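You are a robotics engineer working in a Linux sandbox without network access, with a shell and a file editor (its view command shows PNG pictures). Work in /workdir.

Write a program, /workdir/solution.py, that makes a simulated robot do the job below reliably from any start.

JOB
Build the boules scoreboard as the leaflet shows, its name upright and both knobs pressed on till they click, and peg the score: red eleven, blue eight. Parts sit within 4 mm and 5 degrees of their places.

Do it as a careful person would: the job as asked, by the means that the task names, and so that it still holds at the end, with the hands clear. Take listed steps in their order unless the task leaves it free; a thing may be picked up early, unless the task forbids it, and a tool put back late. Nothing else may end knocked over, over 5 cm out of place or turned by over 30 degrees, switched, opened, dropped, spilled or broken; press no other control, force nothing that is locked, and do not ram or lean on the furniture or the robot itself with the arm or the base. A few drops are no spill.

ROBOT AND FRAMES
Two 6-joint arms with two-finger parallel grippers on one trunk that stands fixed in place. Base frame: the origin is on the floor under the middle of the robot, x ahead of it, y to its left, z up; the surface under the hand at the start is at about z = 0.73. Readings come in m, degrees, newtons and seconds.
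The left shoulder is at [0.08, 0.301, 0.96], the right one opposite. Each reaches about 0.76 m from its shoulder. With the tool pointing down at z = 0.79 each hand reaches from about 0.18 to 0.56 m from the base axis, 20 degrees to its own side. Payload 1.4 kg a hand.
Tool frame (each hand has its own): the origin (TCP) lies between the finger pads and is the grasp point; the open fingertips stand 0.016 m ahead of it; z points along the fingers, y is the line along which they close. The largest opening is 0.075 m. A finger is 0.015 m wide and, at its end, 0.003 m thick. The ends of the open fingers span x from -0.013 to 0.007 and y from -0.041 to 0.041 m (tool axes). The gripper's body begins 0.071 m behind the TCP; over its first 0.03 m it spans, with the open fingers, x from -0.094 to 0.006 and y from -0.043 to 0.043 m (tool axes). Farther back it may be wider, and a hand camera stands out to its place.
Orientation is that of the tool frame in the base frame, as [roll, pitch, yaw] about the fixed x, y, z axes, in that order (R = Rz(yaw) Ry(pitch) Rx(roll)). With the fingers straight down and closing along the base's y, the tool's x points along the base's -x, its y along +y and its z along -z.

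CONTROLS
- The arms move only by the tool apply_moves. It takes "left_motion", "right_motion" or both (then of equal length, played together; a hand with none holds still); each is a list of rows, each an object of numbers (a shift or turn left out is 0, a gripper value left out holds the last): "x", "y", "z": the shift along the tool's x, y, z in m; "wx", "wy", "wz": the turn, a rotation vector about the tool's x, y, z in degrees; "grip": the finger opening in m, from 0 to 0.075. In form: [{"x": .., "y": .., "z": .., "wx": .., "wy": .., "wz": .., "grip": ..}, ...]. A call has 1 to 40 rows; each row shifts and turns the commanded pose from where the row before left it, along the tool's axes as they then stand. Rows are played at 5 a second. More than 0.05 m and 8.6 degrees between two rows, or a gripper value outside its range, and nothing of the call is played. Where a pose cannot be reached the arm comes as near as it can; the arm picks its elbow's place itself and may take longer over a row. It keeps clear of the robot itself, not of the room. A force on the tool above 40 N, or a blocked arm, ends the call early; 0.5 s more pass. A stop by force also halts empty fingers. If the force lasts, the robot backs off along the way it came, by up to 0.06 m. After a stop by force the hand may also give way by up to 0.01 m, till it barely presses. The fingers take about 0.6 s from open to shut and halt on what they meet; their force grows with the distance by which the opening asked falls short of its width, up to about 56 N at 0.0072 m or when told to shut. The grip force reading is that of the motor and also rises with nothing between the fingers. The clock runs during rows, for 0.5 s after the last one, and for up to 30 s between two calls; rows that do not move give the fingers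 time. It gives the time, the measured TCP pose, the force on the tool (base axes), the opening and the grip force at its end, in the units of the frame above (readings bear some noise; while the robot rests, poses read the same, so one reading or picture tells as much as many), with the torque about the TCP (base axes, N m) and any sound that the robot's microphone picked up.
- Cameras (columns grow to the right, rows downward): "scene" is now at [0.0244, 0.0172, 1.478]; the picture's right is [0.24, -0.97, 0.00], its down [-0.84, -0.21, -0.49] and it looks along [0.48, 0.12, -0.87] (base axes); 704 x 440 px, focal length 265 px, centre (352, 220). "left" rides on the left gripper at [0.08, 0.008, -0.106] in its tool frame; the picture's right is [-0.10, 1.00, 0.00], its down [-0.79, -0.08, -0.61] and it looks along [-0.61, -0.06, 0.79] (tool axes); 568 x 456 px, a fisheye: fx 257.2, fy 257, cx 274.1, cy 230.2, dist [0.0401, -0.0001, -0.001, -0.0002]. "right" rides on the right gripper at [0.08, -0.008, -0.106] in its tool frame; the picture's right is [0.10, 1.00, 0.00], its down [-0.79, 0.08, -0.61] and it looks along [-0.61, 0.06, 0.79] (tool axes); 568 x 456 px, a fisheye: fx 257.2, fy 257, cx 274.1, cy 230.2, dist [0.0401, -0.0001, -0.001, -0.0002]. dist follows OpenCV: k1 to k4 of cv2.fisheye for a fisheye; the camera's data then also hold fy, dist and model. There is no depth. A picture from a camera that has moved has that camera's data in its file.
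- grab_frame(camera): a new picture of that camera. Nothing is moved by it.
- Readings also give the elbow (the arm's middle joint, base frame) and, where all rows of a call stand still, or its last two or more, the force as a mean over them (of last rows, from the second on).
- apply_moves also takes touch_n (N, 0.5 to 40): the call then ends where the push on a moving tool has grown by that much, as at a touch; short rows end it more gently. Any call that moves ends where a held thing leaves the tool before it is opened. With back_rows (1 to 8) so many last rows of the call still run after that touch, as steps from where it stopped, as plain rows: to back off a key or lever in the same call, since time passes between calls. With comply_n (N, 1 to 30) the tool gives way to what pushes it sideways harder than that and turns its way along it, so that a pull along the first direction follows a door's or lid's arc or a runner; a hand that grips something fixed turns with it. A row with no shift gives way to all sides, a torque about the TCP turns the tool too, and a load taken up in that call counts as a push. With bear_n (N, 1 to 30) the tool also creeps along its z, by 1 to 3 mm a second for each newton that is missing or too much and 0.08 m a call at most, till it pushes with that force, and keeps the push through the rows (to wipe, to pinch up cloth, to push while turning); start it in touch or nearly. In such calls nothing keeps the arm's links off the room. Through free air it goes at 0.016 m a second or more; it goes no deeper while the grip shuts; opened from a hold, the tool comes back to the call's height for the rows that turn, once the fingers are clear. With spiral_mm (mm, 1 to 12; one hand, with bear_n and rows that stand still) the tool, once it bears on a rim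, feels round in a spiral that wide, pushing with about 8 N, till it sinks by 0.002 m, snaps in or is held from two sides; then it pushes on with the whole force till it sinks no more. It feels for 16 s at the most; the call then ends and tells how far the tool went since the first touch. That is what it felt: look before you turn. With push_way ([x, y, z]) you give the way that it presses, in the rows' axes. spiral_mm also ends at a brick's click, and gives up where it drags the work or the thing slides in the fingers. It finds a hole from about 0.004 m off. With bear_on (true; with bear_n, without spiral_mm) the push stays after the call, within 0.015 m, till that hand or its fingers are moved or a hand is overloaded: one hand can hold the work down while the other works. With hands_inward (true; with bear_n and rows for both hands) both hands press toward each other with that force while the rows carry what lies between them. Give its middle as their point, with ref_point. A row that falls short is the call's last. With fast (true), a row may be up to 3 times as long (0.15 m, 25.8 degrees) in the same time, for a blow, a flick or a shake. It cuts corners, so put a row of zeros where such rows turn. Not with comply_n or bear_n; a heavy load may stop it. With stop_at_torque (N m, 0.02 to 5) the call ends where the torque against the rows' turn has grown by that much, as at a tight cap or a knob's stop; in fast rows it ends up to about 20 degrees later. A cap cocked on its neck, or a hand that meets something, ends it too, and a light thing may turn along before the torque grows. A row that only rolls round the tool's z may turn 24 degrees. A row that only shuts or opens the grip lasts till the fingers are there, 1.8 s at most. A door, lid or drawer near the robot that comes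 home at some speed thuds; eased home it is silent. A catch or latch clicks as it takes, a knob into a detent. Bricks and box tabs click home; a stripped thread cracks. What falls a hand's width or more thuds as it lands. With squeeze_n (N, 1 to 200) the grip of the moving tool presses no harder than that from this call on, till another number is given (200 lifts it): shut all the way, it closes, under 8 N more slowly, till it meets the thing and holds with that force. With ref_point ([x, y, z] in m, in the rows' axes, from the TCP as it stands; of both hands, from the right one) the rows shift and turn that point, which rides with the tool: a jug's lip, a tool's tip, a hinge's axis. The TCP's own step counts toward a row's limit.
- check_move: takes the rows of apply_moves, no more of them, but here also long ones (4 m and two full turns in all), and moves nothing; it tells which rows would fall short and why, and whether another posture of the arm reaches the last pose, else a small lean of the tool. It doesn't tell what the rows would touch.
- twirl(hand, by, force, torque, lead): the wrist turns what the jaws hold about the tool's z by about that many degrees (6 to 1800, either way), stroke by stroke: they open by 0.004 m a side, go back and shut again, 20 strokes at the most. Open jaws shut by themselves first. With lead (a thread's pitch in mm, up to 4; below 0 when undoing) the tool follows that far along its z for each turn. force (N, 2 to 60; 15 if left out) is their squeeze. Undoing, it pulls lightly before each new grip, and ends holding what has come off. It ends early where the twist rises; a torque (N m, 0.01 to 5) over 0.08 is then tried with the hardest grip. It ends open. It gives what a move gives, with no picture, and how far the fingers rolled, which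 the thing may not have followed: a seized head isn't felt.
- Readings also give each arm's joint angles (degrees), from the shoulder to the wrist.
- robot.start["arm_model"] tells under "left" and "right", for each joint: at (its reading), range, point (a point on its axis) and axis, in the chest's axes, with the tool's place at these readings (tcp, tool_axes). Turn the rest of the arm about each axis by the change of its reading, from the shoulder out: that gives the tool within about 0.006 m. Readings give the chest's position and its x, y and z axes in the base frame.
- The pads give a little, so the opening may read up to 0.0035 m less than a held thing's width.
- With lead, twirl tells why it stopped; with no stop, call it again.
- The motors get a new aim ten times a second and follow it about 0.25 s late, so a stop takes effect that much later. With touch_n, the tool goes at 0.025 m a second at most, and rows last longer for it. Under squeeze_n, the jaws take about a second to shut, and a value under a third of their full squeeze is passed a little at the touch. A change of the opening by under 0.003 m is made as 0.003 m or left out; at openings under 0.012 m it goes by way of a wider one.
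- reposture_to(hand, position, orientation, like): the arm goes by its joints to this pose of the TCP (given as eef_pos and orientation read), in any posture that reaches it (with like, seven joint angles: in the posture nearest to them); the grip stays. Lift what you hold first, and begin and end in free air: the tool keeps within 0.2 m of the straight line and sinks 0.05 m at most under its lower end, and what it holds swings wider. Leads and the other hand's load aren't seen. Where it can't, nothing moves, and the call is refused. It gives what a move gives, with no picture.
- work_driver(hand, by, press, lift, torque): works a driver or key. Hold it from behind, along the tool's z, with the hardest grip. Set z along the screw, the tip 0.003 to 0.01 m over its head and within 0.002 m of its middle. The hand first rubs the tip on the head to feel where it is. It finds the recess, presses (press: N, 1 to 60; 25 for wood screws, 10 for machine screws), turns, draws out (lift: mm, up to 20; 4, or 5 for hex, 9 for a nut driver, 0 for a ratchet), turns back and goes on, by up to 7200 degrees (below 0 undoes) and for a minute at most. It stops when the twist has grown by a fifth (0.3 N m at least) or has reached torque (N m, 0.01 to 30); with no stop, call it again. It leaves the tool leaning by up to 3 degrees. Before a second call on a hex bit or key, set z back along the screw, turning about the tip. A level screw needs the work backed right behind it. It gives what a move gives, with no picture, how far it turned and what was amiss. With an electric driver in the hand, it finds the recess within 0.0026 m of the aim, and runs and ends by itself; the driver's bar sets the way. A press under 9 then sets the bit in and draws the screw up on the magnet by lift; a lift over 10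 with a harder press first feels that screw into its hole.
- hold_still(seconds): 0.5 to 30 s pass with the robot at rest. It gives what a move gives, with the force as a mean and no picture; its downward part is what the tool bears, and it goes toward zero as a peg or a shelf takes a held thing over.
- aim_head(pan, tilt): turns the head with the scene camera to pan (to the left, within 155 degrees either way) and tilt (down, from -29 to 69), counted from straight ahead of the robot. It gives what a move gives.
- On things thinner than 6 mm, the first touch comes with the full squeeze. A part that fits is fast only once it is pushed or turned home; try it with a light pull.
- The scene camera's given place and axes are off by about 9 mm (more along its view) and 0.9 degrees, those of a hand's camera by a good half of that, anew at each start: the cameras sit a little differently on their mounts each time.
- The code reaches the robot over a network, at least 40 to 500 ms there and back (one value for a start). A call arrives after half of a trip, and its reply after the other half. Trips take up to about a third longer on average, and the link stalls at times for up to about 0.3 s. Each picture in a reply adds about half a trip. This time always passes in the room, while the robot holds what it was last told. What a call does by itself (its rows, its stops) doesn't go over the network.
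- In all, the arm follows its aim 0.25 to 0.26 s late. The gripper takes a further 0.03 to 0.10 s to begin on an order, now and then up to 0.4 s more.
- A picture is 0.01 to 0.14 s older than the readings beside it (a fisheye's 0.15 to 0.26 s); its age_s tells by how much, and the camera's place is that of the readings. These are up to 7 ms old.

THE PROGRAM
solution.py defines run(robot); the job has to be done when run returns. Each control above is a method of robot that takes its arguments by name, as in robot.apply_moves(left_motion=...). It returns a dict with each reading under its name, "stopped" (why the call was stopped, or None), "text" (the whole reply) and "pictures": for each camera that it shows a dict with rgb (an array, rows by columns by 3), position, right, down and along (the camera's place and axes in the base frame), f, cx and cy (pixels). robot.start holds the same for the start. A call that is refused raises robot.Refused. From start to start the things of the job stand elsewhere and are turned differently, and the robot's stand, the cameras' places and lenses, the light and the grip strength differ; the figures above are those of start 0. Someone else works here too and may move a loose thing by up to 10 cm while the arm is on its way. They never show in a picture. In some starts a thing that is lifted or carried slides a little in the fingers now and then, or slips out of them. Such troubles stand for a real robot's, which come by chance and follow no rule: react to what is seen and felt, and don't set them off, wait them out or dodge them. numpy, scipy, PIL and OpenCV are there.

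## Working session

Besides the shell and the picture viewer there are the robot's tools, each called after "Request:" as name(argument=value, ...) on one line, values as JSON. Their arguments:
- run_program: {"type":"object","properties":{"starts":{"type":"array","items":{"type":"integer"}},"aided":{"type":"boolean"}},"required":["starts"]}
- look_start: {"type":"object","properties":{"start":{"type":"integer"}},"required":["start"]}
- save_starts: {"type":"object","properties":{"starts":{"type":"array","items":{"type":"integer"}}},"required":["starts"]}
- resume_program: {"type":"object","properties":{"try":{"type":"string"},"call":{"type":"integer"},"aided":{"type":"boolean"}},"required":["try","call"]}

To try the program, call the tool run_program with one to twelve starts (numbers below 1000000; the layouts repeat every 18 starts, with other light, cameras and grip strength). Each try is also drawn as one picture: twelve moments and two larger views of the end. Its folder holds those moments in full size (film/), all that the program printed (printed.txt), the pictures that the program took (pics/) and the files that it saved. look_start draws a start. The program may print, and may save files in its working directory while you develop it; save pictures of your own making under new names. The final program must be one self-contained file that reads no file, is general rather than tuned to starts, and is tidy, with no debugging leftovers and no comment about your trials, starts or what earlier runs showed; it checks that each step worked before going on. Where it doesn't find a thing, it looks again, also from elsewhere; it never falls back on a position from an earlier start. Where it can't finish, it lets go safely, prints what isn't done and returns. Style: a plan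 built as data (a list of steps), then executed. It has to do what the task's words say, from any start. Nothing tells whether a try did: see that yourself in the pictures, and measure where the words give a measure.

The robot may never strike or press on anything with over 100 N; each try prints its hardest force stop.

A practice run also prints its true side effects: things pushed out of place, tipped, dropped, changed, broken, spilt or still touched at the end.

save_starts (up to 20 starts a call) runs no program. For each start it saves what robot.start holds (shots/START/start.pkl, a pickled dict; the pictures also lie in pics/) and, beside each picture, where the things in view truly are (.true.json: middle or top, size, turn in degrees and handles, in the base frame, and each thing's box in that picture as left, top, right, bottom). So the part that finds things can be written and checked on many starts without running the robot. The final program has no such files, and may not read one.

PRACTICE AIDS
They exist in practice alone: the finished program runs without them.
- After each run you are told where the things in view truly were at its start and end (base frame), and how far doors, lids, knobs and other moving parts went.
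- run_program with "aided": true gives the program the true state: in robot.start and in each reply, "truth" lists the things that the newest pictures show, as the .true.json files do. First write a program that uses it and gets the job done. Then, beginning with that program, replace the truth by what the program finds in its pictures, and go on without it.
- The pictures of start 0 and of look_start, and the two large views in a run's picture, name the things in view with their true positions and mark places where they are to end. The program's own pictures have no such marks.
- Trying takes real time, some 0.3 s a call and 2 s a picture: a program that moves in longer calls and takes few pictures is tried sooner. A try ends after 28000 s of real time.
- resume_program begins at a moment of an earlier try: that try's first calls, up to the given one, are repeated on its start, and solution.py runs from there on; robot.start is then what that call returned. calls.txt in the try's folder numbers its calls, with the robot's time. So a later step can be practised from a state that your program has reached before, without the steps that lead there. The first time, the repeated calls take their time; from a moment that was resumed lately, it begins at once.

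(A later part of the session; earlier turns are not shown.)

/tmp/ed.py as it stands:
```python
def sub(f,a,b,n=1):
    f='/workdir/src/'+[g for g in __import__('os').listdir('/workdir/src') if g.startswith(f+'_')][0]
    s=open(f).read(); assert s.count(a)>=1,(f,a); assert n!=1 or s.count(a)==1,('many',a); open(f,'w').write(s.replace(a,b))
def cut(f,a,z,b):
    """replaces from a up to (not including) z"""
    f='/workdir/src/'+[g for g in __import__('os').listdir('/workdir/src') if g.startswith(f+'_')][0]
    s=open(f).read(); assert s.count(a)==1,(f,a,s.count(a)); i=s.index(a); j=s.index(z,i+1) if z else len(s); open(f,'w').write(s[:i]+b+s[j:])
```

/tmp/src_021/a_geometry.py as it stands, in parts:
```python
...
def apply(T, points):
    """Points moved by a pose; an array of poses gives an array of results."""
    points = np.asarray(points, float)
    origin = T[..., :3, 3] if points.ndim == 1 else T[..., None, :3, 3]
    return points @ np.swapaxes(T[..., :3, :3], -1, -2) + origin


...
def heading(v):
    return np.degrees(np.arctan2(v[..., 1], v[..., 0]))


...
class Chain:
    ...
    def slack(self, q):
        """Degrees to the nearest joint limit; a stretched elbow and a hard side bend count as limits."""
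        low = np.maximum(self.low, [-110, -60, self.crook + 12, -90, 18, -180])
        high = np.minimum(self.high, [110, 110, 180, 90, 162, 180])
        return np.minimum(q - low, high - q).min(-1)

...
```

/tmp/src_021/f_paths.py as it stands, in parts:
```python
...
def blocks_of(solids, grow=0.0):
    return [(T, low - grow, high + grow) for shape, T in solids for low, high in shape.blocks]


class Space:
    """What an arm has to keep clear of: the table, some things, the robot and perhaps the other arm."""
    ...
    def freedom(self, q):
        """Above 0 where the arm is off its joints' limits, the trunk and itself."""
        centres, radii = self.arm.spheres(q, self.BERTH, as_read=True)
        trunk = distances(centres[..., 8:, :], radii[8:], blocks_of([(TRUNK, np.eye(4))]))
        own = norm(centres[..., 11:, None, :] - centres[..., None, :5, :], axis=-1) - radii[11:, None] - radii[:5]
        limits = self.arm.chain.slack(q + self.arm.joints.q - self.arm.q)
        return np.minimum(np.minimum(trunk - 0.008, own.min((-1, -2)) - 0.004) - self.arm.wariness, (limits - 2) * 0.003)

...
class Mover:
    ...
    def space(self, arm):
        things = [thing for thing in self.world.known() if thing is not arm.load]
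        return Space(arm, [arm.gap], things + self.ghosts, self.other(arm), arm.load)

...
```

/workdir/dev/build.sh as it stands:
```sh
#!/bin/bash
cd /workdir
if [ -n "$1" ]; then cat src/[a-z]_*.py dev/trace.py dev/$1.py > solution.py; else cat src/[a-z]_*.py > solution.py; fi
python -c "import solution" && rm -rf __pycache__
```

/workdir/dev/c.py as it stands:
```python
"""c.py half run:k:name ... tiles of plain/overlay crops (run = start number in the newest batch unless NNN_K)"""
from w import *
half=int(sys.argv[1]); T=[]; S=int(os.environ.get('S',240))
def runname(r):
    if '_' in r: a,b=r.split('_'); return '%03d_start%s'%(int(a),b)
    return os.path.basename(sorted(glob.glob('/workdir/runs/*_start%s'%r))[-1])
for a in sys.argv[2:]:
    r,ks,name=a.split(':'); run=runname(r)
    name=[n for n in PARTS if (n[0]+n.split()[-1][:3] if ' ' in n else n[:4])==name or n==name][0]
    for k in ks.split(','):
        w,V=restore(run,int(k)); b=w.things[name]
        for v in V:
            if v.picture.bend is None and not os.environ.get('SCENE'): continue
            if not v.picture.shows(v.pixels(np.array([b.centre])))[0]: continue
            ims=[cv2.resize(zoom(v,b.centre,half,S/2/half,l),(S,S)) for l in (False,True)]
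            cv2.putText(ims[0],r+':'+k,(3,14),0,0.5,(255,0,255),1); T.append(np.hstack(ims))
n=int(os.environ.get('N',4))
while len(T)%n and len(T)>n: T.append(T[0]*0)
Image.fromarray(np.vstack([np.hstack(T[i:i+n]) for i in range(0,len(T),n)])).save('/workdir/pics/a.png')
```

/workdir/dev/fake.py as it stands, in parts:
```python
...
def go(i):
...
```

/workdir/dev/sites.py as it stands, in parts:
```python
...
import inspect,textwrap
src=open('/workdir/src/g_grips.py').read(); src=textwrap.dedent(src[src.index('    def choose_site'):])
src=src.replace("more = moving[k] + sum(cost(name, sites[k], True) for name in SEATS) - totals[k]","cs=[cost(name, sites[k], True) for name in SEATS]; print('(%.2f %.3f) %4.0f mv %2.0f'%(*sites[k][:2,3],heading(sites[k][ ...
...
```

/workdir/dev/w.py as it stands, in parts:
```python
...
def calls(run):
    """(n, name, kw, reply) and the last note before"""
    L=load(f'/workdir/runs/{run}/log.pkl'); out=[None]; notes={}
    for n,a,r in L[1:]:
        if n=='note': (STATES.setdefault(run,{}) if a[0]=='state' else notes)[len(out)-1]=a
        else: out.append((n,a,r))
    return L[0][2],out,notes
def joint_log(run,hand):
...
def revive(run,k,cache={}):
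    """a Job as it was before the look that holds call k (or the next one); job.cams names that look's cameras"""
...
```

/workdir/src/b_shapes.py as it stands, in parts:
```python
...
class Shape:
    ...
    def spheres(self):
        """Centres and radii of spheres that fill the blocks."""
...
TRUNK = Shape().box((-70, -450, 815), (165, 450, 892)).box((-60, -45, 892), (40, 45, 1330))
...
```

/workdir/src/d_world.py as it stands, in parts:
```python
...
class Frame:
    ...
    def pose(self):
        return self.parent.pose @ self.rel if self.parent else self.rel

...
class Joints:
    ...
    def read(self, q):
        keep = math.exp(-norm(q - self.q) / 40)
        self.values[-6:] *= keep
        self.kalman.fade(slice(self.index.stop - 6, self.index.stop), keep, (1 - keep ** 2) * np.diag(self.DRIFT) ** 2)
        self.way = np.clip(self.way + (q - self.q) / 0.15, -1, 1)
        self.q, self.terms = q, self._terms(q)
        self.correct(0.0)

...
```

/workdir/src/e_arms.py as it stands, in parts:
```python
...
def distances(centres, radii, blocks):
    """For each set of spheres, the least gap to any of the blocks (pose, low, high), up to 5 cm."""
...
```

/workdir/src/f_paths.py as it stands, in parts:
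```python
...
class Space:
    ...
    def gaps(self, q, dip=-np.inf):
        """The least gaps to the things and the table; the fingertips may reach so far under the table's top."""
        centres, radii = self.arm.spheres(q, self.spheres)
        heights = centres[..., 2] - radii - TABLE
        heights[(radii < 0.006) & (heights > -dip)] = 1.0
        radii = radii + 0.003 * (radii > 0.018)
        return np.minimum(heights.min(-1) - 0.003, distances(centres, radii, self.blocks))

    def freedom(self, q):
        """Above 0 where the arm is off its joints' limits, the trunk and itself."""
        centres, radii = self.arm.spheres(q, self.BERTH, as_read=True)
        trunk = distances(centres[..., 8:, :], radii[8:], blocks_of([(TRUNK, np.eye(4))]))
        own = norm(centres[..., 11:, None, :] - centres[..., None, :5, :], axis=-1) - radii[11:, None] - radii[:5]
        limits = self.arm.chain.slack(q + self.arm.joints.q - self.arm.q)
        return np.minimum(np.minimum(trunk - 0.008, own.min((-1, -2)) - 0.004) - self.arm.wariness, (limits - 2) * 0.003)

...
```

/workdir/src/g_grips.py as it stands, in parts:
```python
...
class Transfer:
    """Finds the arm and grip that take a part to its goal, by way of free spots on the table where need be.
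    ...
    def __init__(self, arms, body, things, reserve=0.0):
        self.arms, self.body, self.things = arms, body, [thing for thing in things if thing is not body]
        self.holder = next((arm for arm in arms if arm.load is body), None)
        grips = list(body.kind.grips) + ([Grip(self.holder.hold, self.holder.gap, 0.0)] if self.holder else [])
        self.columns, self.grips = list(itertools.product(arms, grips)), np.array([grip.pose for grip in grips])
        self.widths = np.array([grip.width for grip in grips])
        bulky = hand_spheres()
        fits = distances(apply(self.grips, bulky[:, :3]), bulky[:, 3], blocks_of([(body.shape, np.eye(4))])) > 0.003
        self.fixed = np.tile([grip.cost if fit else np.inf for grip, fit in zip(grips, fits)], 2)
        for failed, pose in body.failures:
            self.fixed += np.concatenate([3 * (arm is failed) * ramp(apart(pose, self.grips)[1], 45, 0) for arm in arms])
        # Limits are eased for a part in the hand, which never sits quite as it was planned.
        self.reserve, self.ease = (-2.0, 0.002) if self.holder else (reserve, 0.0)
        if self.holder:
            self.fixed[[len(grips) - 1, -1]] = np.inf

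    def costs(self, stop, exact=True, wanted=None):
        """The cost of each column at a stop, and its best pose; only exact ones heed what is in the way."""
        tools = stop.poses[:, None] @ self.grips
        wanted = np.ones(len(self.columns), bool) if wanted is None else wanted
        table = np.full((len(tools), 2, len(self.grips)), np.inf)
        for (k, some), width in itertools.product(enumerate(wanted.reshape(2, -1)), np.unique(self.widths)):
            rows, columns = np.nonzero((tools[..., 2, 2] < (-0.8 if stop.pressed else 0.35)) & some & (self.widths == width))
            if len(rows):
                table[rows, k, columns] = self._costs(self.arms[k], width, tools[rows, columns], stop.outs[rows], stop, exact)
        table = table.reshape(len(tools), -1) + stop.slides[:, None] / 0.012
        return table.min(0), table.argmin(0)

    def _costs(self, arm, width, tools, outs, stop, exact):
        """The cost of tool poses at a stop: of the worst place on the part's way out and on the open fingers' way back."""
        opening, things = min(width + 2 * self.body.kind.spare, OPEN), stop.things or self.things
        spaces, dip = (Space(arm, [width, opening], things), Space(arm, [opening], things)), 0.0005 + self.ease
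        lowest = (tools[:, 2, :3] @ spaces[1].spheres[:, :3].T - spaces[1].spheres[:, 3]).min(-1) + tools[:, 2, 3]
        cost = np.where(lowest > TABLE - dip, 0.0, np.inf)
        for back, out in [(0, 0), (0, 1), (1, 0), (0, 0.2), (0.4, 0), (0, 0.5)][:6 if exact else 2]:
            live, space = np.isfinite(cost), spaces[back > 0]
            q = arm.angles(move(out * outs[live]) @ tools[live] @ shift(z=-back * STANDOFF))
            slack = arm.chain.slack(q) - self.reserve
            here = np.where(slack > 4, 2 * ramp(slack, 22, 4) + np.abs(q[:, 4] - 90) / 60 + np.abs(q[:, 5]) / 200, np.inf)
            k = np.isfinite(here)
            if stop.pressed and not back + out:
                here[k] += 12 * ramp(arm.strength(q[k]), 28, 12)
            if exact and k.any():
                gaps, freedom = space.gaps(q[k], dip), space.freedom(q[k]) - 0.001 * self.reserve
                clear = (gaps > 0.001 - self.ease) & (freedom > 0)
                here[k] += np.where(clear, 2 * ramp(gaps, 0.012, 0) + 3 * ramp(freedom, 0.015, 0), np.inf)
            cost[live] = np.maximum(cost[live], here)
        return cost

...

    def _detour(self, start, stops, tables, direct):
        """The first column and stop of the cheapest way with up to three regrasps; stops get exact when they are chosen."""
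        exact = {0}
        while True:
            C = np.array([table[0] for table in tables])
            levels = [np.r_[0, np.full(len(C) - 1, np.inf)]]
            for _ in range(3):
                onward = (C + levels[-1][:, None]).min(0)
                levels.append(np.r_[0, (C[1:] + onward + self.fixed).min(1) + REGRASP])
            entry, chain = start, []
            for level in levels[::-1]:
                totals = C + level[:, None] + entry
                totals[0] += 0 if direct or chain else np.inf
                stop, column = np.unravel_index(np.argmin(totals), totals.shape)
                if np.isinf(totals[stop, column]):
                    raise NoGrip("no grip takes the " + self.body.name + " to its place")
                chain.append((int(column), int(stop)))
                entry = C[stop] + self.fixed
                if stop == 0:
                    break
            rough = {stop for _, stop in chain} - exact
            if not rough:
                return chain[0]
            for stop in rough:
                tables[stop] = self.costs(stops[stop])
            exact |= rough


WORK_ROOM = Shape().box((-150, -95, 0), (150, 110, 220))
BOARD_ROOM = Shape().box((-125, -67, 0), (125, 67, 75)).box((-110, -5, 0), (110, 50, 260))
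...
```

Request:
run_program(starts=[4,9], aided=true)

```text
start 4: the program ran to its end; ended at 505 s after 245 calls; force stops 0; side effects: none; picture: runs/022_start4/film.png
truly, at the start (base frame, m): scoreboard foot middle [0.422, 0.125, 0.745], turned -103.0 degrees; red score post middle [0.483, 0.415, 0.739], turned -116.0 degrees; score peg middle [0.354, -0.039, 0.737], turned -106.0 degrees; blue score post middle [0.438, 0.293, 0.739], turned -86.0 degrees; score peg middle [0.242, -0.122, 0.737], turned -69.0 degrees; slate middle [0.495, -0.077, 0.816], turned -87.0 degrees; chalk stick middle [0.5, -0.164, 0.766], turned -87.0 degrees; jack ball middle [0.503, -0.217, 0.767], turned -87.0 degrees; name bar middle [0.242, 0.002, 0.742], turned 49.0 degrees; ball knob middle [0.365, -0.235, 0.747], turned 69.0 degrees; ball knob middle [0.206, -0.192, 0.747], turned 73.0 degrees; slate holder middle [0.498, -0.132, 0.743], turned -87.0 degrees
truly, at the end (base frame, m): scoreboard foot middle [0.422, 0.125, 0.745], turned -103.0 degrees; red score post middle [0.483, 0.415, 0.739], turned -116.0 degrees; score peg middle [0.354, -0.039, 0.737], turned -106.0 degrees; blue score post middle [0.438, 0.293, 0.739], turned -86.0 degrees; score peg middle [0.242, -0.122, 0.737], turned -69.0 degrees; slate middle [0.495, -0.077, 0.816], turned -87.0 degrees; chalk stick middle [0.5, -0.164, 0.766], turned -87.0 degrees; jack ball middle [0.503, -0.217, 0.767], turned -87.0 degrees; name bar middle [0.345, -0.318, 0.742], turned 176.0 degrees; ball knob middle [0.365, -0.235, 0.747], turned 69.0 degrees; ball knob middle [0.206, -0.192, 0.747], turned 73.0 degrees

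start 9: the program ran to its end; ended at 512 s after 233 calls; force stops 0; side effects: none; picture: runs/022_start9/film.png
truly, at the start (base frame, m): scoreboard foot middle [0.382, 0.001, 0.745], turned -91.0 degrees; red score post middle [0.387, 0.334, 0.739], turned -95.0 degrees; score peg middle [0.261, -0.171, 0.737], turned -89.0 degrees; blue score post middle [0.334, 0.249, 0.739], turned -86.0 degrees; score peg middle [0.255, -0.212, 0.737], turned -88.0 degrees; slate middle [0.547, -0.216, 0.816], turned -119.0 degrees; chalk stick middle [0.505, -0.292, 0.766], turned -119.0 degrees; jack ball middle [0.479, -0.339, 0.767], turned -119.0 degrees; name bar middle [0.43, 0.18, 0.742], turned 174.0 degrees; ball knob middle [0.239, -0.119, 0.747], turned -152.0 degrees; ball knob middle [0.32, -0.188, 0.747], turned 132.0 degrees; slate holder middle [0.52, -0.264, 0.743], turned -119.0 degrees; scoreboard leaflet middle [0.667, 0.203, 0.863], turned -88.0 degrees
truly, at the end (base frame, m): scoreboard foot middle [0.382, 0.001, 0.745], turned -91.0 degrees; red score post middle [0.387, 0.334, 0.739], turned -95.0 degrees; score peg middle [0.261, -0.171, 0.737], turned -89.0 degrees; blue score post middle [0.334, 0.249, 0.739], turned -86.0 degrees; score peg middle [0.255, -0.212, 0.737], turned -88.0 degrees; slate middle [0.547, -0.216, 0.816], turned -119.0 degrees; chalk stick middle [0.505, -0.292, 0.766], turned -119.0 degrees; jack ball middle [0.479, -0.339, 0.767], turned -119.0 degrees; name bar middle [0.658, -0.179, 0.742], turned -109.0 degrees; ball knob middle [0.239, -0.119, 0.747], turned -152.0 degrees; ball knob middle [0.32, -0.188, 0.747], turned 134.0 degrees
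```

```bash
cd /workdir/dev; for s in 4 9; do grep -h "UP\|READS\|TROUBLE\|RECOVER\|  take\|  put\|search name" ../runs/022_start$s/trace.txt | cut -c1-170; done; k() { grep -B1 READS ../runs/022_start$1/trace.txt | grep look | awk '{print $1}' | paste -sd,; }; N=3 S=260 python c.py 80 22_4:$(k 4):nbar 22_9:$(k 9):nbar
```

```text
  10   20   17   search name bar True [252.22   5.14]
  31   63   62   take name bar left grip [  7. -13.  12.] z[-0.5   0.87  0.  ]
  57  111  101   put left 
  76  153  150  NOW RECOVER
  86  173  181   search name bar True [ 347.35 -171.73]
  86  173  181  UP 0.003214136363892232
  86  173  182   take name bar right grip [  0. -15.  12.] z[0. 1. 0.]
 116  240  237   put right 
 131  268  272  UP 0.9999998162757956
 141  293  294  READS [[np.float32(6.1), np.float32(2.5), 0.0], [0, 0, 0.0], [0, 0, 0.0], [0, 0, 0.0]]
 141  293  295   take name bar right grip [  0. -15.  12.] z[0. 1. 0.]
 167  346  339   put right 
 182  375  371   take name bar right grip [  0. -15.  12.] z[0. 1. 0.]
 206  410  399   put right 
 221  437  429  NOW RECOVER
 231  461  455   search name bar True [ 351.8  -321.81]
 231  461  455  UP 0.9999092898755256
 239  478  471  READS [[np.float32(5.2), np.float32(3.7), 0.0], [0, 0, 0], [0, 0, 0.0], [0, 0, 0]]
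  10   21   17   search name bar True [426.26 192.89]
  31   64   63   take name bar left grip [  0. -15.  12.] z[0. 1. 0.]
  51  100   95   put left 
  66  126  122  NOW RECOVER
  76  154  156   search name bar True [374.19 449.79]
  76  154  156  UP -0.004090465017971558
  76  154  157   take name bar left grip [ -5. -14.  12.] z[0.34 0.94 0.  ]
 104  223  215   put left 
 121  261  265  UP 0.9999999011570202
 133  288  291  READS [[0, np.float32(0.2), 0.0], [0, 0, 0], [0, 0, 0.0], [0, 0, 0]]
 133  288  292   take name bar right grip [  3. -15.  12.] z[-0.17  0.98  0.  ]
 155  339  335   put right 
 172  371  373   take name bar right grip [ -3. -15.  12.] z[0.17 0.98 0.  ]
 190  401  398   put right 
 209  437  434  NOW RECOVER
 215  447  451   search name bar True [ 658.84 -161.38]
 215  447  451  UP 0.007022950346910079
 215  447  453  TROUBLE no grip moves the name bar
 215  447  453  UP 1.1102230246251565e-16
 215  447  454  TROUBLE no grip moves the name bar
 215  447  454  UP 1.1102230246251565e-16
 215  447  455  TROUBLE no grip moves the name bar
 215  447  455  UP 1.1102230246251565e-16
 215  447  456  TROUBLE no grip moves the name bar
 215  447  456  UP 1.1102230246251565e-16
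 215  447  457  TROUBLE no grip moves the name bar
 215  447  457  UP 1.1102230246251565e-16
 215  447  458  TROUBLE no grip moves the name bar
 225  482  481  READS [[np.float32(5.5), np.float32(2.8), 0.0], [0, 0, 0.0], [0, 0, 0.0], [0, 0, 0.0]]
```

View /workdir/pics/a.png

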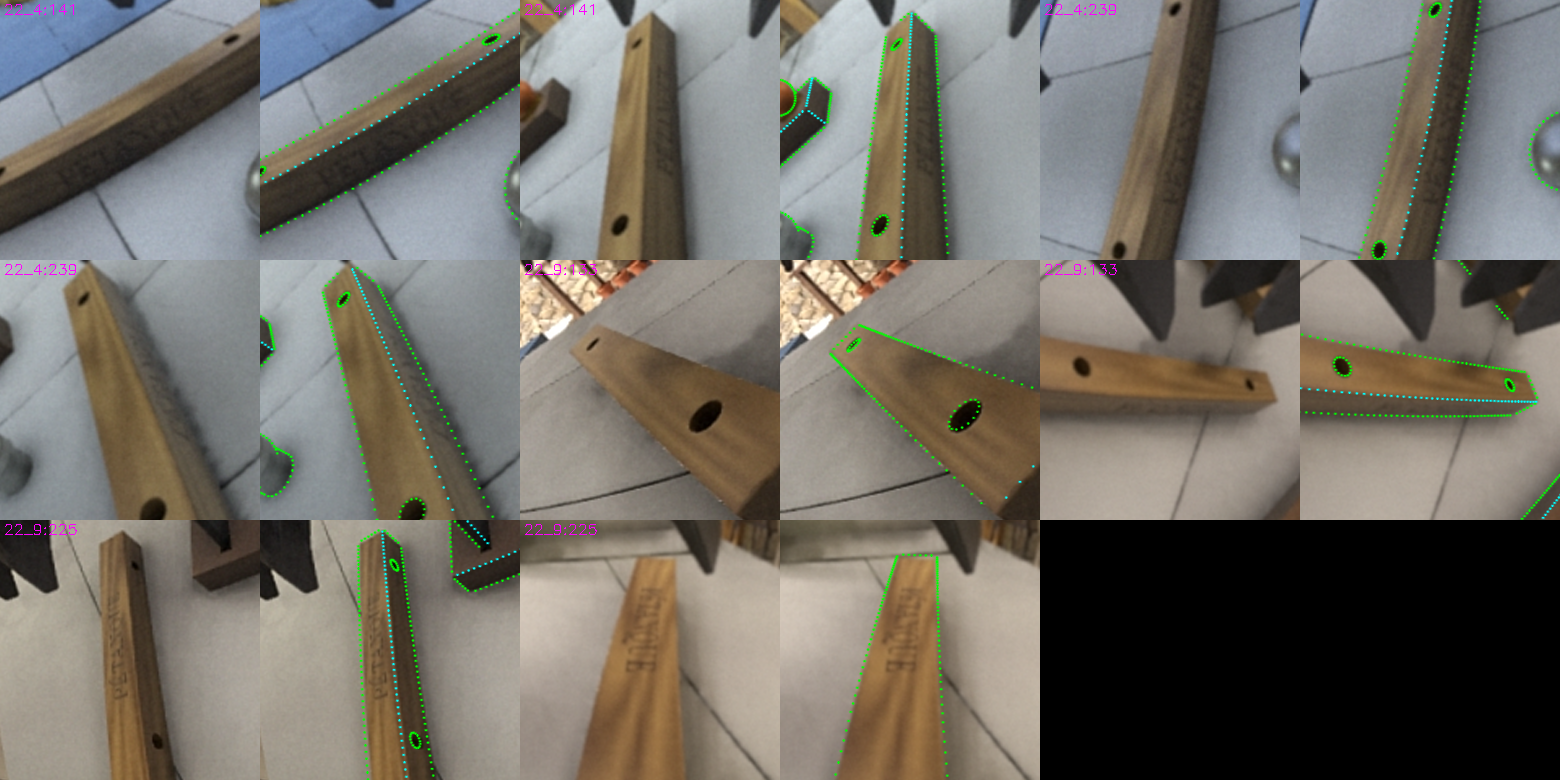

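```bash
cd /workdir/dev; grep "50 N" ../runs/021_start112/trace.txt | head -1 | cut -c1-700; cat > t.py <<'E'
from w import *
run='021_start112'; st,C,N=calls(run)
ch,L=joint_log(run,'left'); r=C[549][2]
print(r['text'][:900]); print(r['left_eef_pos'],r['left_orientation'],r['left_force'],r['right_eef_pos'],r['right_orientation'])
j=revive(run,541); w=j.world; arm=w.arms[0]; sp=j.space(arm); 
P=np.array(L[549]['path']); print(len(P), L[549]['q'].round(1))
for i in range(8,min(26,len(P))):
    q=P[i]-(arm.joints.q-arm.q); c,rad=arm.spheres(q,sp.BERTH,as_read=True); ct,_=arm.spheres(q,sp.BERTH)
    D=[distances(c[None,k:k+1],rad[k:k+1],blocks_of([(TRUNK,np.eye(4))]))[0] for k in range(8,len(c))]; k=8+np.argmin(D)
    Dt=[distances(ct[None,k:k+1],rad[k:k+1],blocks_of([(TRUNK,np.eye(4))]))[0] for k in range(8,len(c))]
    print(i+1,P[i].round(),ch.pose(P[i])[:3,3].round(3),'free %.1f'%(sp.freedom(q)*1e3),'trunk %.1f true %.1f'%(min(D)*1e3,min(Dt)*1e3),k,c[k].round(3),rad[k])
print((arm.joints.q-arm.q).round(1))
E
python t.py
```

```text
 549 1272 1896     REPLY stopped in row 19 (left hand): the force on the tool passed its limit at 50 N (the readings are from after the stop) (hand on the robot's body); the commanded pose is now the measured one ["stopped in row 19 (left hand): the force on the tool passed its limit at 50 N (the readings are from after the stop) (hand on the robot's body); the commanded pose is now the measured one"]
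clock: 1271.8
left_eef_pos: [0.4275, 0.267, 0.8568]
left_orientation: [-153.7, 23.6, -157.9]
left_force: [-3.3, -0.6, -0.6]
left_moment: [0.01, -0.11, -0.05]
left_finger_gap: 0.022
left_gripper_force: 0.1
left_joint angles: [-5.0, 12.7, 0.0, 125.5, 11.9, 71.5, 16.6]
left_elbow: [0.1378, 0.3069, 1.2181]
right_eef_pos: [0.0952, -0.5022, 0.9899]
right_orientation: [-179.5, 9.5, 99.6]
right_force: [0.2, -0.2, -0.4]
right_moment: [0.02, 0.01, -0.02]
right_finger_gap: 0.0
right_gripper_force: 41.0
right_joint angles: [-79.8, -13.7, 0.0, 113.4, 70.8, 90.6, 0.6]
right_elbow: [0.0521, -0.258, 1.216]
left joints allow a turn about the tool's z of: [140.0, -100.0]
chest position: [-0.0, 0.0, 0.96]
chest axes: [[1.0, 0.0, 0.0], [0.0, 1.0, 0.0], [0.0, 0.0, 1.0]]
head pan, tilt: [5.9, 63.1]
stops so far: 1, the hardest at 50 N
stopped in row 19 (left hand): the force on the tool passed its limit at 50
[0.4275, 0.267, 0.8568] [-153.7, 23.6, -157.9] [-3.3, -0.6, -0.6] [0.0952, -0.5022, 0.9899] [-179.5, 9.5, 99.6]
22 [ -5.   12.6 125.5  11.9  71.5  16.6]
9 [-14.  52.  70.  51.  88.   1.] [0.503 0.4   0.799] free 42.0 trunk 50.0 true 50.0 8 [0.421 0.387 1.075] 0.05
10 [-12.  47.  78.  46.  86.   4.] [0.493 0.379 0.802] free 42.0 trunk 50.0 true 50.0 8 [0.406 0.374 1.083] 0.05
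11 [-11.  42.  87.  41.  84.   7.] [0.48  0.357 0.805] free 42.0 trunk 50.0 true 50.0 8 [0.388 0.362 1.091] 0.05
12 [-9. 37. 95. 36. 82.  9.] [0.464 0.335 0.807] free 42.0 trunk 50.0 true 50.0 8 [0.369 0.35  1.097] 0.05
13 [ -8.  32. 103.  32.  80.  12.] [0.446 0.315 0.809] free 42.0 trunk 50.0 true 50.0 8 [0.347 0.339 1.102] 0.05
14 [ -6.  28. 111.  27.  78.  15.] [0.426 0.296 0.809] free 42.0 trunk 50.0 true 50.0 8 [0.325 0.33  1.106] 0.05
15 [ -5.  24. 119.  23.  76.  17.] [0.405 0.279 0.81 ] free 42.0 trunk 50.0 true 50.0 8 [0.303 0.322 1.108] 0.05
16 [ -4.  20. 125.  19.  74.  19.] [0.385 0.264 0.81 ] free 42.0 trunk 50.0 true 50.0 8 [0.282 0.316 1.109] 0.05
17 [ -3.  16. 131.  16.  73.  21.] [0.366 0.252 0.809] free 42.0 trunk 50.0 true 50.0 8 [0.262 0.311 1.109] 0.05
18 [ -2.  13. 136.  13.  72.  23.] [0.349 0.242 0.808] free 40.3 trunk 48.3 true 34.6 43 [0.234 0.249 0.897] 0.021
19 [ -1.  11. 140.  11.  71.  24.] [0.335 0.235 0.807] free 25.7 trunk 33.7 true 19.7 43 [0.22  0.243 0.896] 0.021
20 [ -1.   9. 143.   9.  70.  25.] [0.324 0.23  0.806] free 14.8 trunk 22.8 true 8.6 43 [0.209 0.239 0.895] 0.021
21 [ -1.   8. 145.   8.  70.  26.] [0.317 0.227 0.806] free 8.1 trunk 16.1 true 1.8 43 [0.202 0.237 0.894] 0.021
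22 [ -1.   8. 146.   8.  69.  26.] [0.315 0.226 0.806] free 5.8 trunk 13.8 true -0.5 43 [0.2   0.236 0.894] 0.021
[-0.   0.2 -0.8  8.9  0.6 -3.7]
```

```bash
cd /workdir/dev; python - <<'E'
exec(open('/tmp/ed.py').read())
sub('f','''        """The least gaps to the things and the table; the fingertips may reach so far under the table's top."""''','''        """The least gaps to the things, the trunk and the table; the fingertips may reach so far under the table's top."""''')
sub('f','''        return np.minimum(heights.min(-1) - 0.003, distances(centres, radii, self.blocks))
''','''        return np.min([heights.min(-1) - 0.003, distances(centres, radii, self.blocks), self.to_trunk(centres, radii)], 0)

    @staticmethod
    def to_trunk(centres, radii):
        return distances(centres[..., 8:, :], radii[8:], blocks_of([(TRUNK, np.eye(4))]))
''')
sub('f','''        """Above 0 where the arm is off its joints' limits, the trunk and itself."""''','''        """Above 0 where the robot, going by its readings, finds the arm off its joints' limits, the trunk and itself."""''')
sub('f','''        trunk = distances(centres[..., 8:, :], radii[8:], blocks_of([(TRUNK, np.eye(4))]))
''','''        trunk = self.to_trunk(centres, radii)
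''')
E
SITE=1 timeout 3000 python -u fake.py > /tmp/fake.txt 2>&1 &
sleep 570; cat /tmp/fake.txt | cut -c1-260
```

```text
0: (0.42 0.25) -70 60s  n=15 ffo:l rpo:l bpo:l ssl:l nba:l fkn:l 35N skn:l 35N cch:r jja:l fpe:l fpe:l spe:r spe:r | robot 926s pics 110 cpu 110s
1: (0.50 0.27) -130 62s  n=17 bpo:l ffo:l rpo:l bpo:l bpo:l ssl:l nba:l fkn:l 29N skn:r skn:l 35N cch:l jja:l fpe:r fpe:l spe:l | robot 1010s pics 120 cpu 107s
2: (0.44 0.20) -60 71s  n=17 bpo:l fkn:l ffo:l rpo:l rpo:l bpo:l ssl:l nba:l fkn:l 35N skn:l 35N cch:r jja:l fpe:r fpe:r spe:r | robot 857s pics 120 cpu 114s
3: (0.44 0.07) -70 47s  n=16 nba:l ffo:l rpo:l bpo:l bpo:l ssl:l nba:l fkn:r fkn:l 35N skn:r 27N cch:r jja:r fpe:l spe:r | robot 898s pics 115 cpu 85s
4: (0.42 0.20) -60 66s  n=18 bpo:l ffo:l rpo:l bpo:r ssl:l nba:l fkn:r fkn:l 35N skn:r skn:l 35N cch:r jja:l fpe:r fpe:r spe:l spe:r | robot 1006s pics 125 cpu 157s
5: (0.38 0.42) 0 48s  n=15 nba:l skn:l ffo:l rpo:l bpo:l ssl:l nba:l fkn:l 35N skn:l 35N cch:l jja:l fpe:l spe:l | robot 772s pics 110 cpu 75s
6: (0.40 -0.03) -140 66s  n=17 nba:r ffo:l rpo:l bpo:l ssl:r nba:r fkn:r 29N skn:l skn:r 35N cch:r jja:r fpe:l fpe:l spe:r spe:r | robot 947s pics 120 cpu 137s
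7: (0.48 -0.03) -110 47s  n=17 fpe:r spe:r ffo:l rpo:l bpo:l bpo:l ssl:r nba:r fkn:r fkn:l 26N skn:r 35N cch:r jja:r fpe:r spe:r | robot 942s pics 120 cpu 92s
```

```bash
sleep 560; tail -n +9 /tmp/fake.txt | cut -c1-260
```

```text
8: (0.42 0.02) -110 60s  n=16 fpe:l ffo:l rpo:l bpo:l ssl:r nba:r fkn:l fkn:l 35N skn:r 35N cch:r jja:r fpe:l spe:r spe:r | robot 911s pics 115 cpu 171s
9: (0.42 -0.05) -140 62s  n=15 ffo:r rpo:l bpo:l ssl:r nba:r fkn:r 28N skn:l 30N cch:r jja:r fpe:r fpe:l spe:r spe:l | robot 858s pics 110 cpu 101s
10: (0.44 0.07) -90 55s  n=15 ffo:l rpo:l bpo:l ssl:l nba:l fkn:l 28N skn:r 28N cch:r jja:r fpe:r fpe:r spe:r spe:r | robot 841s pics 110 cpu 96s
11: (0.42 -0.03) -90 53s  n=17 spe:r nba:l fpe:l ffo:l fkn:l rpo:l bpo:l ssl:r nba:l fkn:l 35N skn:r 30N cch:r jja:r fpe:l spe:r | robot 937s pics 120 cpu 169s
12: (0.48 0.20) -60 70s  n=15 ffo:l rpo:l bpo:l ssl:l nba:l fkn:l 35N skn:l 29N cch:r jja:l fpe:l fpe:r spe:r spe:r | robot 809s pics 110 cpu 112s
13: (0.48 0.12) -60 60s  n=16 nba:l ffo:l rpo:l rpo:l bpo:l bpo:l ssl:l nba:l fkn:l 30N skn:l 29N cch:r jja:r fpe:l spe:l | robot 874s pics 115 cpu 95s
stand the blue post on the right: too many regrasps
stand the blue post on the right: too many regrasps
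stand the blue post on the right: too many regrasps
stand the blue post on the right: too many regrasps
stand the blue post on the right: too many regrasps
stand the blue post on the right: too many regrasps
stand the blue post on the right: too many regrasps
stand the blue post on the right: too many regrasps
14: (0.46 0.37) 0 62s  FAIL stand the blue post on the right n=44 bpo:l ffo:l rpo:l rpo:l bpo:l bpo:l bpo:l bpo:l bpo:l bpo:l bpo:l bpo:l bpo:l bpo:l bpo:l bpo:l bpo:l bpo:l bpo:l bpo:l bpo:l bpo:l bpo:l bpo:l bpo:l bpo:l bpo:l bpo:l bpo:l bpo:l bpo:l bpo:l bp
15: (0.44 0.12) -150 76s  n=16 nba:l ffo:l rpo:l bpo:l ssl:r nba:l fkn:l 35N skn:l 35N cch:l jja:l fpe:r fpe:l spe:l spe:l | robot 930s pics 115 cpu 127s
16: (0.42 -0.03) -140 64s  n=16 fpe:l ffo:r rpo:l bpo:l bpo:l ssl:r nba:r fkn:r 29N skn:r 35N cch:r jja:r fpe:l spe:l spe:l | robot 875s pics 115 cpu 116s
17: (0.42 -0.00) -120 70s  n=16 nba:r fpe:l ffo:l rpo:l bpo:l ssl:r nba:r fkn:r 26N skn:r 35N cch:l jja:r fpe:l spe:r spe:l | robot 916s pics 115 cpu 123s
```

```bash
cd /workdir/dev; cat > t.py <<'E'
from fake import *
import textwrap
src=open('/workdir/src/g_grips.py').read(); src=textwrap.dedent(src[src.index('    def _detour'):src.index('WORK_ROOM =')])
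src=src.replace("return chain[0]","show(self,chain,stops,tables,start); return chain[0]")
def show(t,chain,stops,tables,start):
    print(t.body.name,'held' if t.holder else 'lies',(t.body.centre*1e3).round(),round(heading(t.body.pose[:3,2])),'src %.1f'%start[chain[0][0]],end=': ')
    for c,s in chain:
        g=t.columns[c][1].pose; P=stops[s].poses[0]
        print('[%s z%.0f t%.0f s%d -> %s %.0f c%.1f]'%(t.columns[c][0].hand[0],g[2,3]*1e3,math.degrees(math.asin(g[2,2])),np.sign(g[0,1]),(apply(P,t.body.shape.middle)[:2]*1e3).round(),heading(P[:3,2]),tables[s][0][c]),end=' ')
    print(flush=True)
exec(src); Transfer._detour=_detour
TRIES=1
import fake; fake.TRIES=1
import w as W; W.TRIES=1
print(go(14)[:200])
E
python t.py 2>&1 | cut -c1-220
```

```text
red post lies [485. 566. 739.] 16 src 0.7: [l z59 t5 s-1 -> [544. 191.] 57 c0.4] [l z63 t-20 s1 -> [398. 397.] 0 c4.8] 
red post held [485. 566. 769.] 16 src 0.0: [l z59 t5 s-1 -> [544. 191.] 57 c0.4] [l z63 t-20 s1 -> [398. 397.] 0 c4.2] 
red post lies [544. 191. 739.] 57 src 4.6: [l z63 t-20 s1 -> [398. 397.] 0 c4.8] 
blue post lies [576. 512. 739.] 17 src 0.5: [l z72 t20 s-1 -> [464. 545.] 9 c0.3] [l z75 t0 s-1 -> [501. 593.] 144 c1.7] [l z80 t-35 s-1 -> [522. 397.] 0 c2.3] 
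blue post held [576. 512. 769.] 17 src 0.0: [l z72 t20 s-1 -> [496. 579.] -51 c1.0] [l z75 t0 s1 -> [451. 522.] -156 c0.0] [l z66 t-45 s1 -> [522. 397.] 0 c1.1] 
blue post lies [496. 579. 739.] -51 src 2.1: [l z91 t-5 s1 -> [479. 573.] 153 c0.4] [l z80 t-35 s-1 -> [522. 397.] 0 c2.3] 
blue post held [496. 579. 769.] -51 src 0.0: [l z91 t-5 s1 -> [451. 522.] -156 c0.0] [l z66 t-45 s1 -> [522. 397.] 0 c1.1] 
blue post lies [451. 522. 739.] -156 src 1.0: [l z108 t-20 s1 -> [501. 593.] 144 c0.7] [l z80 t-35 s-1 -> [522. 397.] 0 c2.3] 
blue post held [451. 522. 769.] -156 src 0.0: [l z108 t-20 s1 -> [565. 547.] -155 c0.0] [l z66 t-45 s1 -> [522. 397.] 0 c1.1] 
blue post lies [565. 547. 739.] -155 src 1.0: [l z108 t-20 s1 -> [501. 593.] 144 c0.7] [l z80 t-35 s-1 -> [522. 397.] 0 c2.3] 
blue post held [565. 547. 769.] -155 src 0.0: [l z108 t-20 s1 -> [592.  99.] 164 c0.1] [l z66 t-45 s1 -> [522. 397.] 0 c1.1] 
blue post lies [592.  99. 739.] 164 src 1.0: [l z108 t-20 s1 -> [501. 593.] 144 c0.7] [l z80 t-35 s-1 -> [522. 397.] 0 c2.3] 
blue post held [592.  99. 769.] 164 src 0.0: [l z108 t-20 s1 -> [565. 547.] -155 c0.0] [l z66 t-45 s1 -> [522. 397.] 0 c1.1] 
stand the blue post on the right: too many regrasps
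14: (0.46 0.37) 0 0s  FAIL stand the blue post on the right n=9 bpo:l ffo:l rpo:l rpo:l bpo:l bpo:l bpo:l bpo:l bpo:l | robot 386s pics 49 cpu 30s
```

```bash
cd /workdir/dev; python - <<'E'
exec(open('/tmp/ed.py').read())
sub('g','''        self.widths = np.array([grip.width for grip in grips])
''','''        # Limits are eased for the grip in which a part is held, which is never quite the one that was planned.
        self.sorts, self.reserve = np.array([(grip.width, k == len(body.kind.grips)) for k, grip in enumerate(grips)]), reserve
''')
sub('g','''        # Limits are eased for a part in the hand, which never sits quite as it was planned.
        self.reserve, self.ease = (-2.0, 0.002) if self.holder else (reserve, 0.0)
''','')
sub('g','''        for (k, some), width in itertools.product(enumerate(wanted.reshape(2, -1)), np.unique(self.widths)):
            rows, columns = np.nonzero((tools[..., 2, 2] < (-0.8 if stop.pressed else 0.35)) & some & (self.widths == width))
            if len(rows):
                table[rows, k, columns] = self._costs(self.arms[k], width, tools[rows, columns], stop.outs[rows], stop, exact)''','''        for (k, some), sort in itertools.product(enumerate(wanted.reshape(2, -1)), np.unique(self.sorts, axis=0)):
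            rows, columns = np.nonzero((tools[..., 2, 2] < (-0.8 if stop.pressed else 0.35)) & some & (self.sorts == sort).all(1))
            if len(rows):
                table[rows, k, columns] = self._costs(self.arms[k], *sort, tools[rows, columns], stop.outs[rows], stop, exact)''')
sub('g','def _costs(self, arm, width, tools,','def _costs(self, arm, width, eased, tools,')
sub('g','''        spaces, dip = (Space(arm, [width, opening], things), Space(arm, [opening], things)), 0.0005 + self.ease
''','''        reserve, ease = (-2.0, 0.002) if eased else (self.reserve, 0.0)
        spaces, dip = (Space(arm, [width, opening], things), Space(arm, [opening], things)), 0.0005 + ease
''')
sub('g','arm.chain.slack(q) - self.reserve','arm.chain.slack(q) - reserve')
sub('g','0.001 * self.reserve','0.001 * reserve')
sub('g','0.001 - self.ease','0.001 - ease')
E
grep -n "widths\|self.ease" ../src/*; python t.py 2>&1 | cut -c1-200;  JOG=1 timeout 500 python -u fake.py 14 13 2 4 7 16 2>&1 | cut -c1-230
```

```text
../src/d_world.py:232:        for reach, widths in ((4, (1.6, 1.2, 0.9)), (2.5, (0.9, 0.7, 0.6)), (2, (0.6, 0.5))):
../src/d_world.py:243:            for width in widths:
red post lies [485. 566. 739.] 16 src 0.7: [l z59 t5 s-1 -> [544. 191.] 57 c0.4] [l z63 t-20 s1 -> [398. 397.] 0 c4.8] 
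red post held [485. 566. 769.] 16 src 0.0: [l z59 t5 s-1 -> [544. 191.] 57 c0.4] [l z63 t-20 s1 -> [398. 397.] 0 c4.8] 
red post lies [544. 191. 739.] 57 src 4.6: [l z63 t-20 s1 -> [398. 397.] 0 c4.8] 
blue post lies [576. 512. 739.] 17 src 0.5: [l z72 t20 s-1 -> [464. 545.] 9 c0.3] [l z75 t0 s-1 -> [501. 593.] 144 c1.7] [l z80 t-35 s-1 -> [522. 397.] 0 c2.3] 
blue post held [576. 512. 769.] 17 src 0.0: [l z72 t20 s-1 -> [464. 545.] 9 c0.3] [l z75 t0 s-1 -> [501. 593.] 144 c1.7] [l z80 t-35 s-1 -> [522. 397.] 0 c2.3] 
blue post lies [464. 545. 739.] 9 src 0.7: [l z75 t0 s-1 -> [501. 593.] 144 c1.7] [l z80 t-35 s-1 -> [522. 397.] 0 c2.3] 
blue post held [464. 545. 769.] 9 src 0.0: [l z75 t-0 s-1 -> [501. 593.] 144 c1.5] [l z80 t-35 s-1 -> [522. 397.] 0 c2.3] 
14: (0.46 0.37) 0 0s  n=17 bpo:l ffo:l rpo:l rpo:l bpo:l bpo:l bpo:l ssl:l nba:l fkn:l 35N skn:l 35N cch:l jja:l fpe:l spe:l | robot 886s pics 120 cpu 36s
14: (0.46 0.37) 0 0s  n=17 bpo:l skn:l ffo:l rpo:l rpo:l bpo:l bpo:l ssl:l nba:l fkn:l 41N skn:l 35N cch:l jja:l fpe:l spe:l | robot 894s pics 120 cpu 38s
13: (0.48 0.12) -60 0s  n=15 nba:l ffo:l rpo:l bpo:l bpo:l ssl:l nba:l fkn:l 31N skn:l 28N cch:r jja:r fpe:l spe:l | robot 821s pics 110 cpu 30s
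2: (0.44 0.20) -60 0s  n=17 bpo:l fkn:l ffo:l rpo:l rpo:l bpo:l ssl:l nba:l fkn:l 35N skn:l 35N cch:r jja:l fpe:r fpe:r spe:r | robot 886s pics 120 cpu 49s
4: (0.42 0.20) -60 0s  n=18 bpo:l ffo:l rpo:l bpo:r ssl:l nba:l fkn:r fkn:l 35N skn:r skn:l 35N cch:r jja:l fpe:r fpe:r spe:l spe:r | robot 1000s pics 125 cpu 91s
7: (0.48 -0.03) -110 0s  n=18 spe:r nba:l fpe:l ffo:l rpo:l bpo:l bpo:l ssl:r nba:r fkn:r fkn:l 28N skn:r 35N cch:r jja:r fpe:l spe:r | robot 975s pics 125 cpu 52s
16: (0.42 -0.03) -140 0s  n=16 fpe:l spe:r ffo:r rpo:l bpo:l bpo:l ssl:r nba:r fkn:r 29N skn:r 35N cch:r jja:r fpe:l spe:r | robot 888s pics 115 cpu 45s
```

```bash
cd /workdir; dev/build.sh x1; rm -rf /tmp/src_023; cp -r src /tmp/src_023
```

```text
(no output)
```

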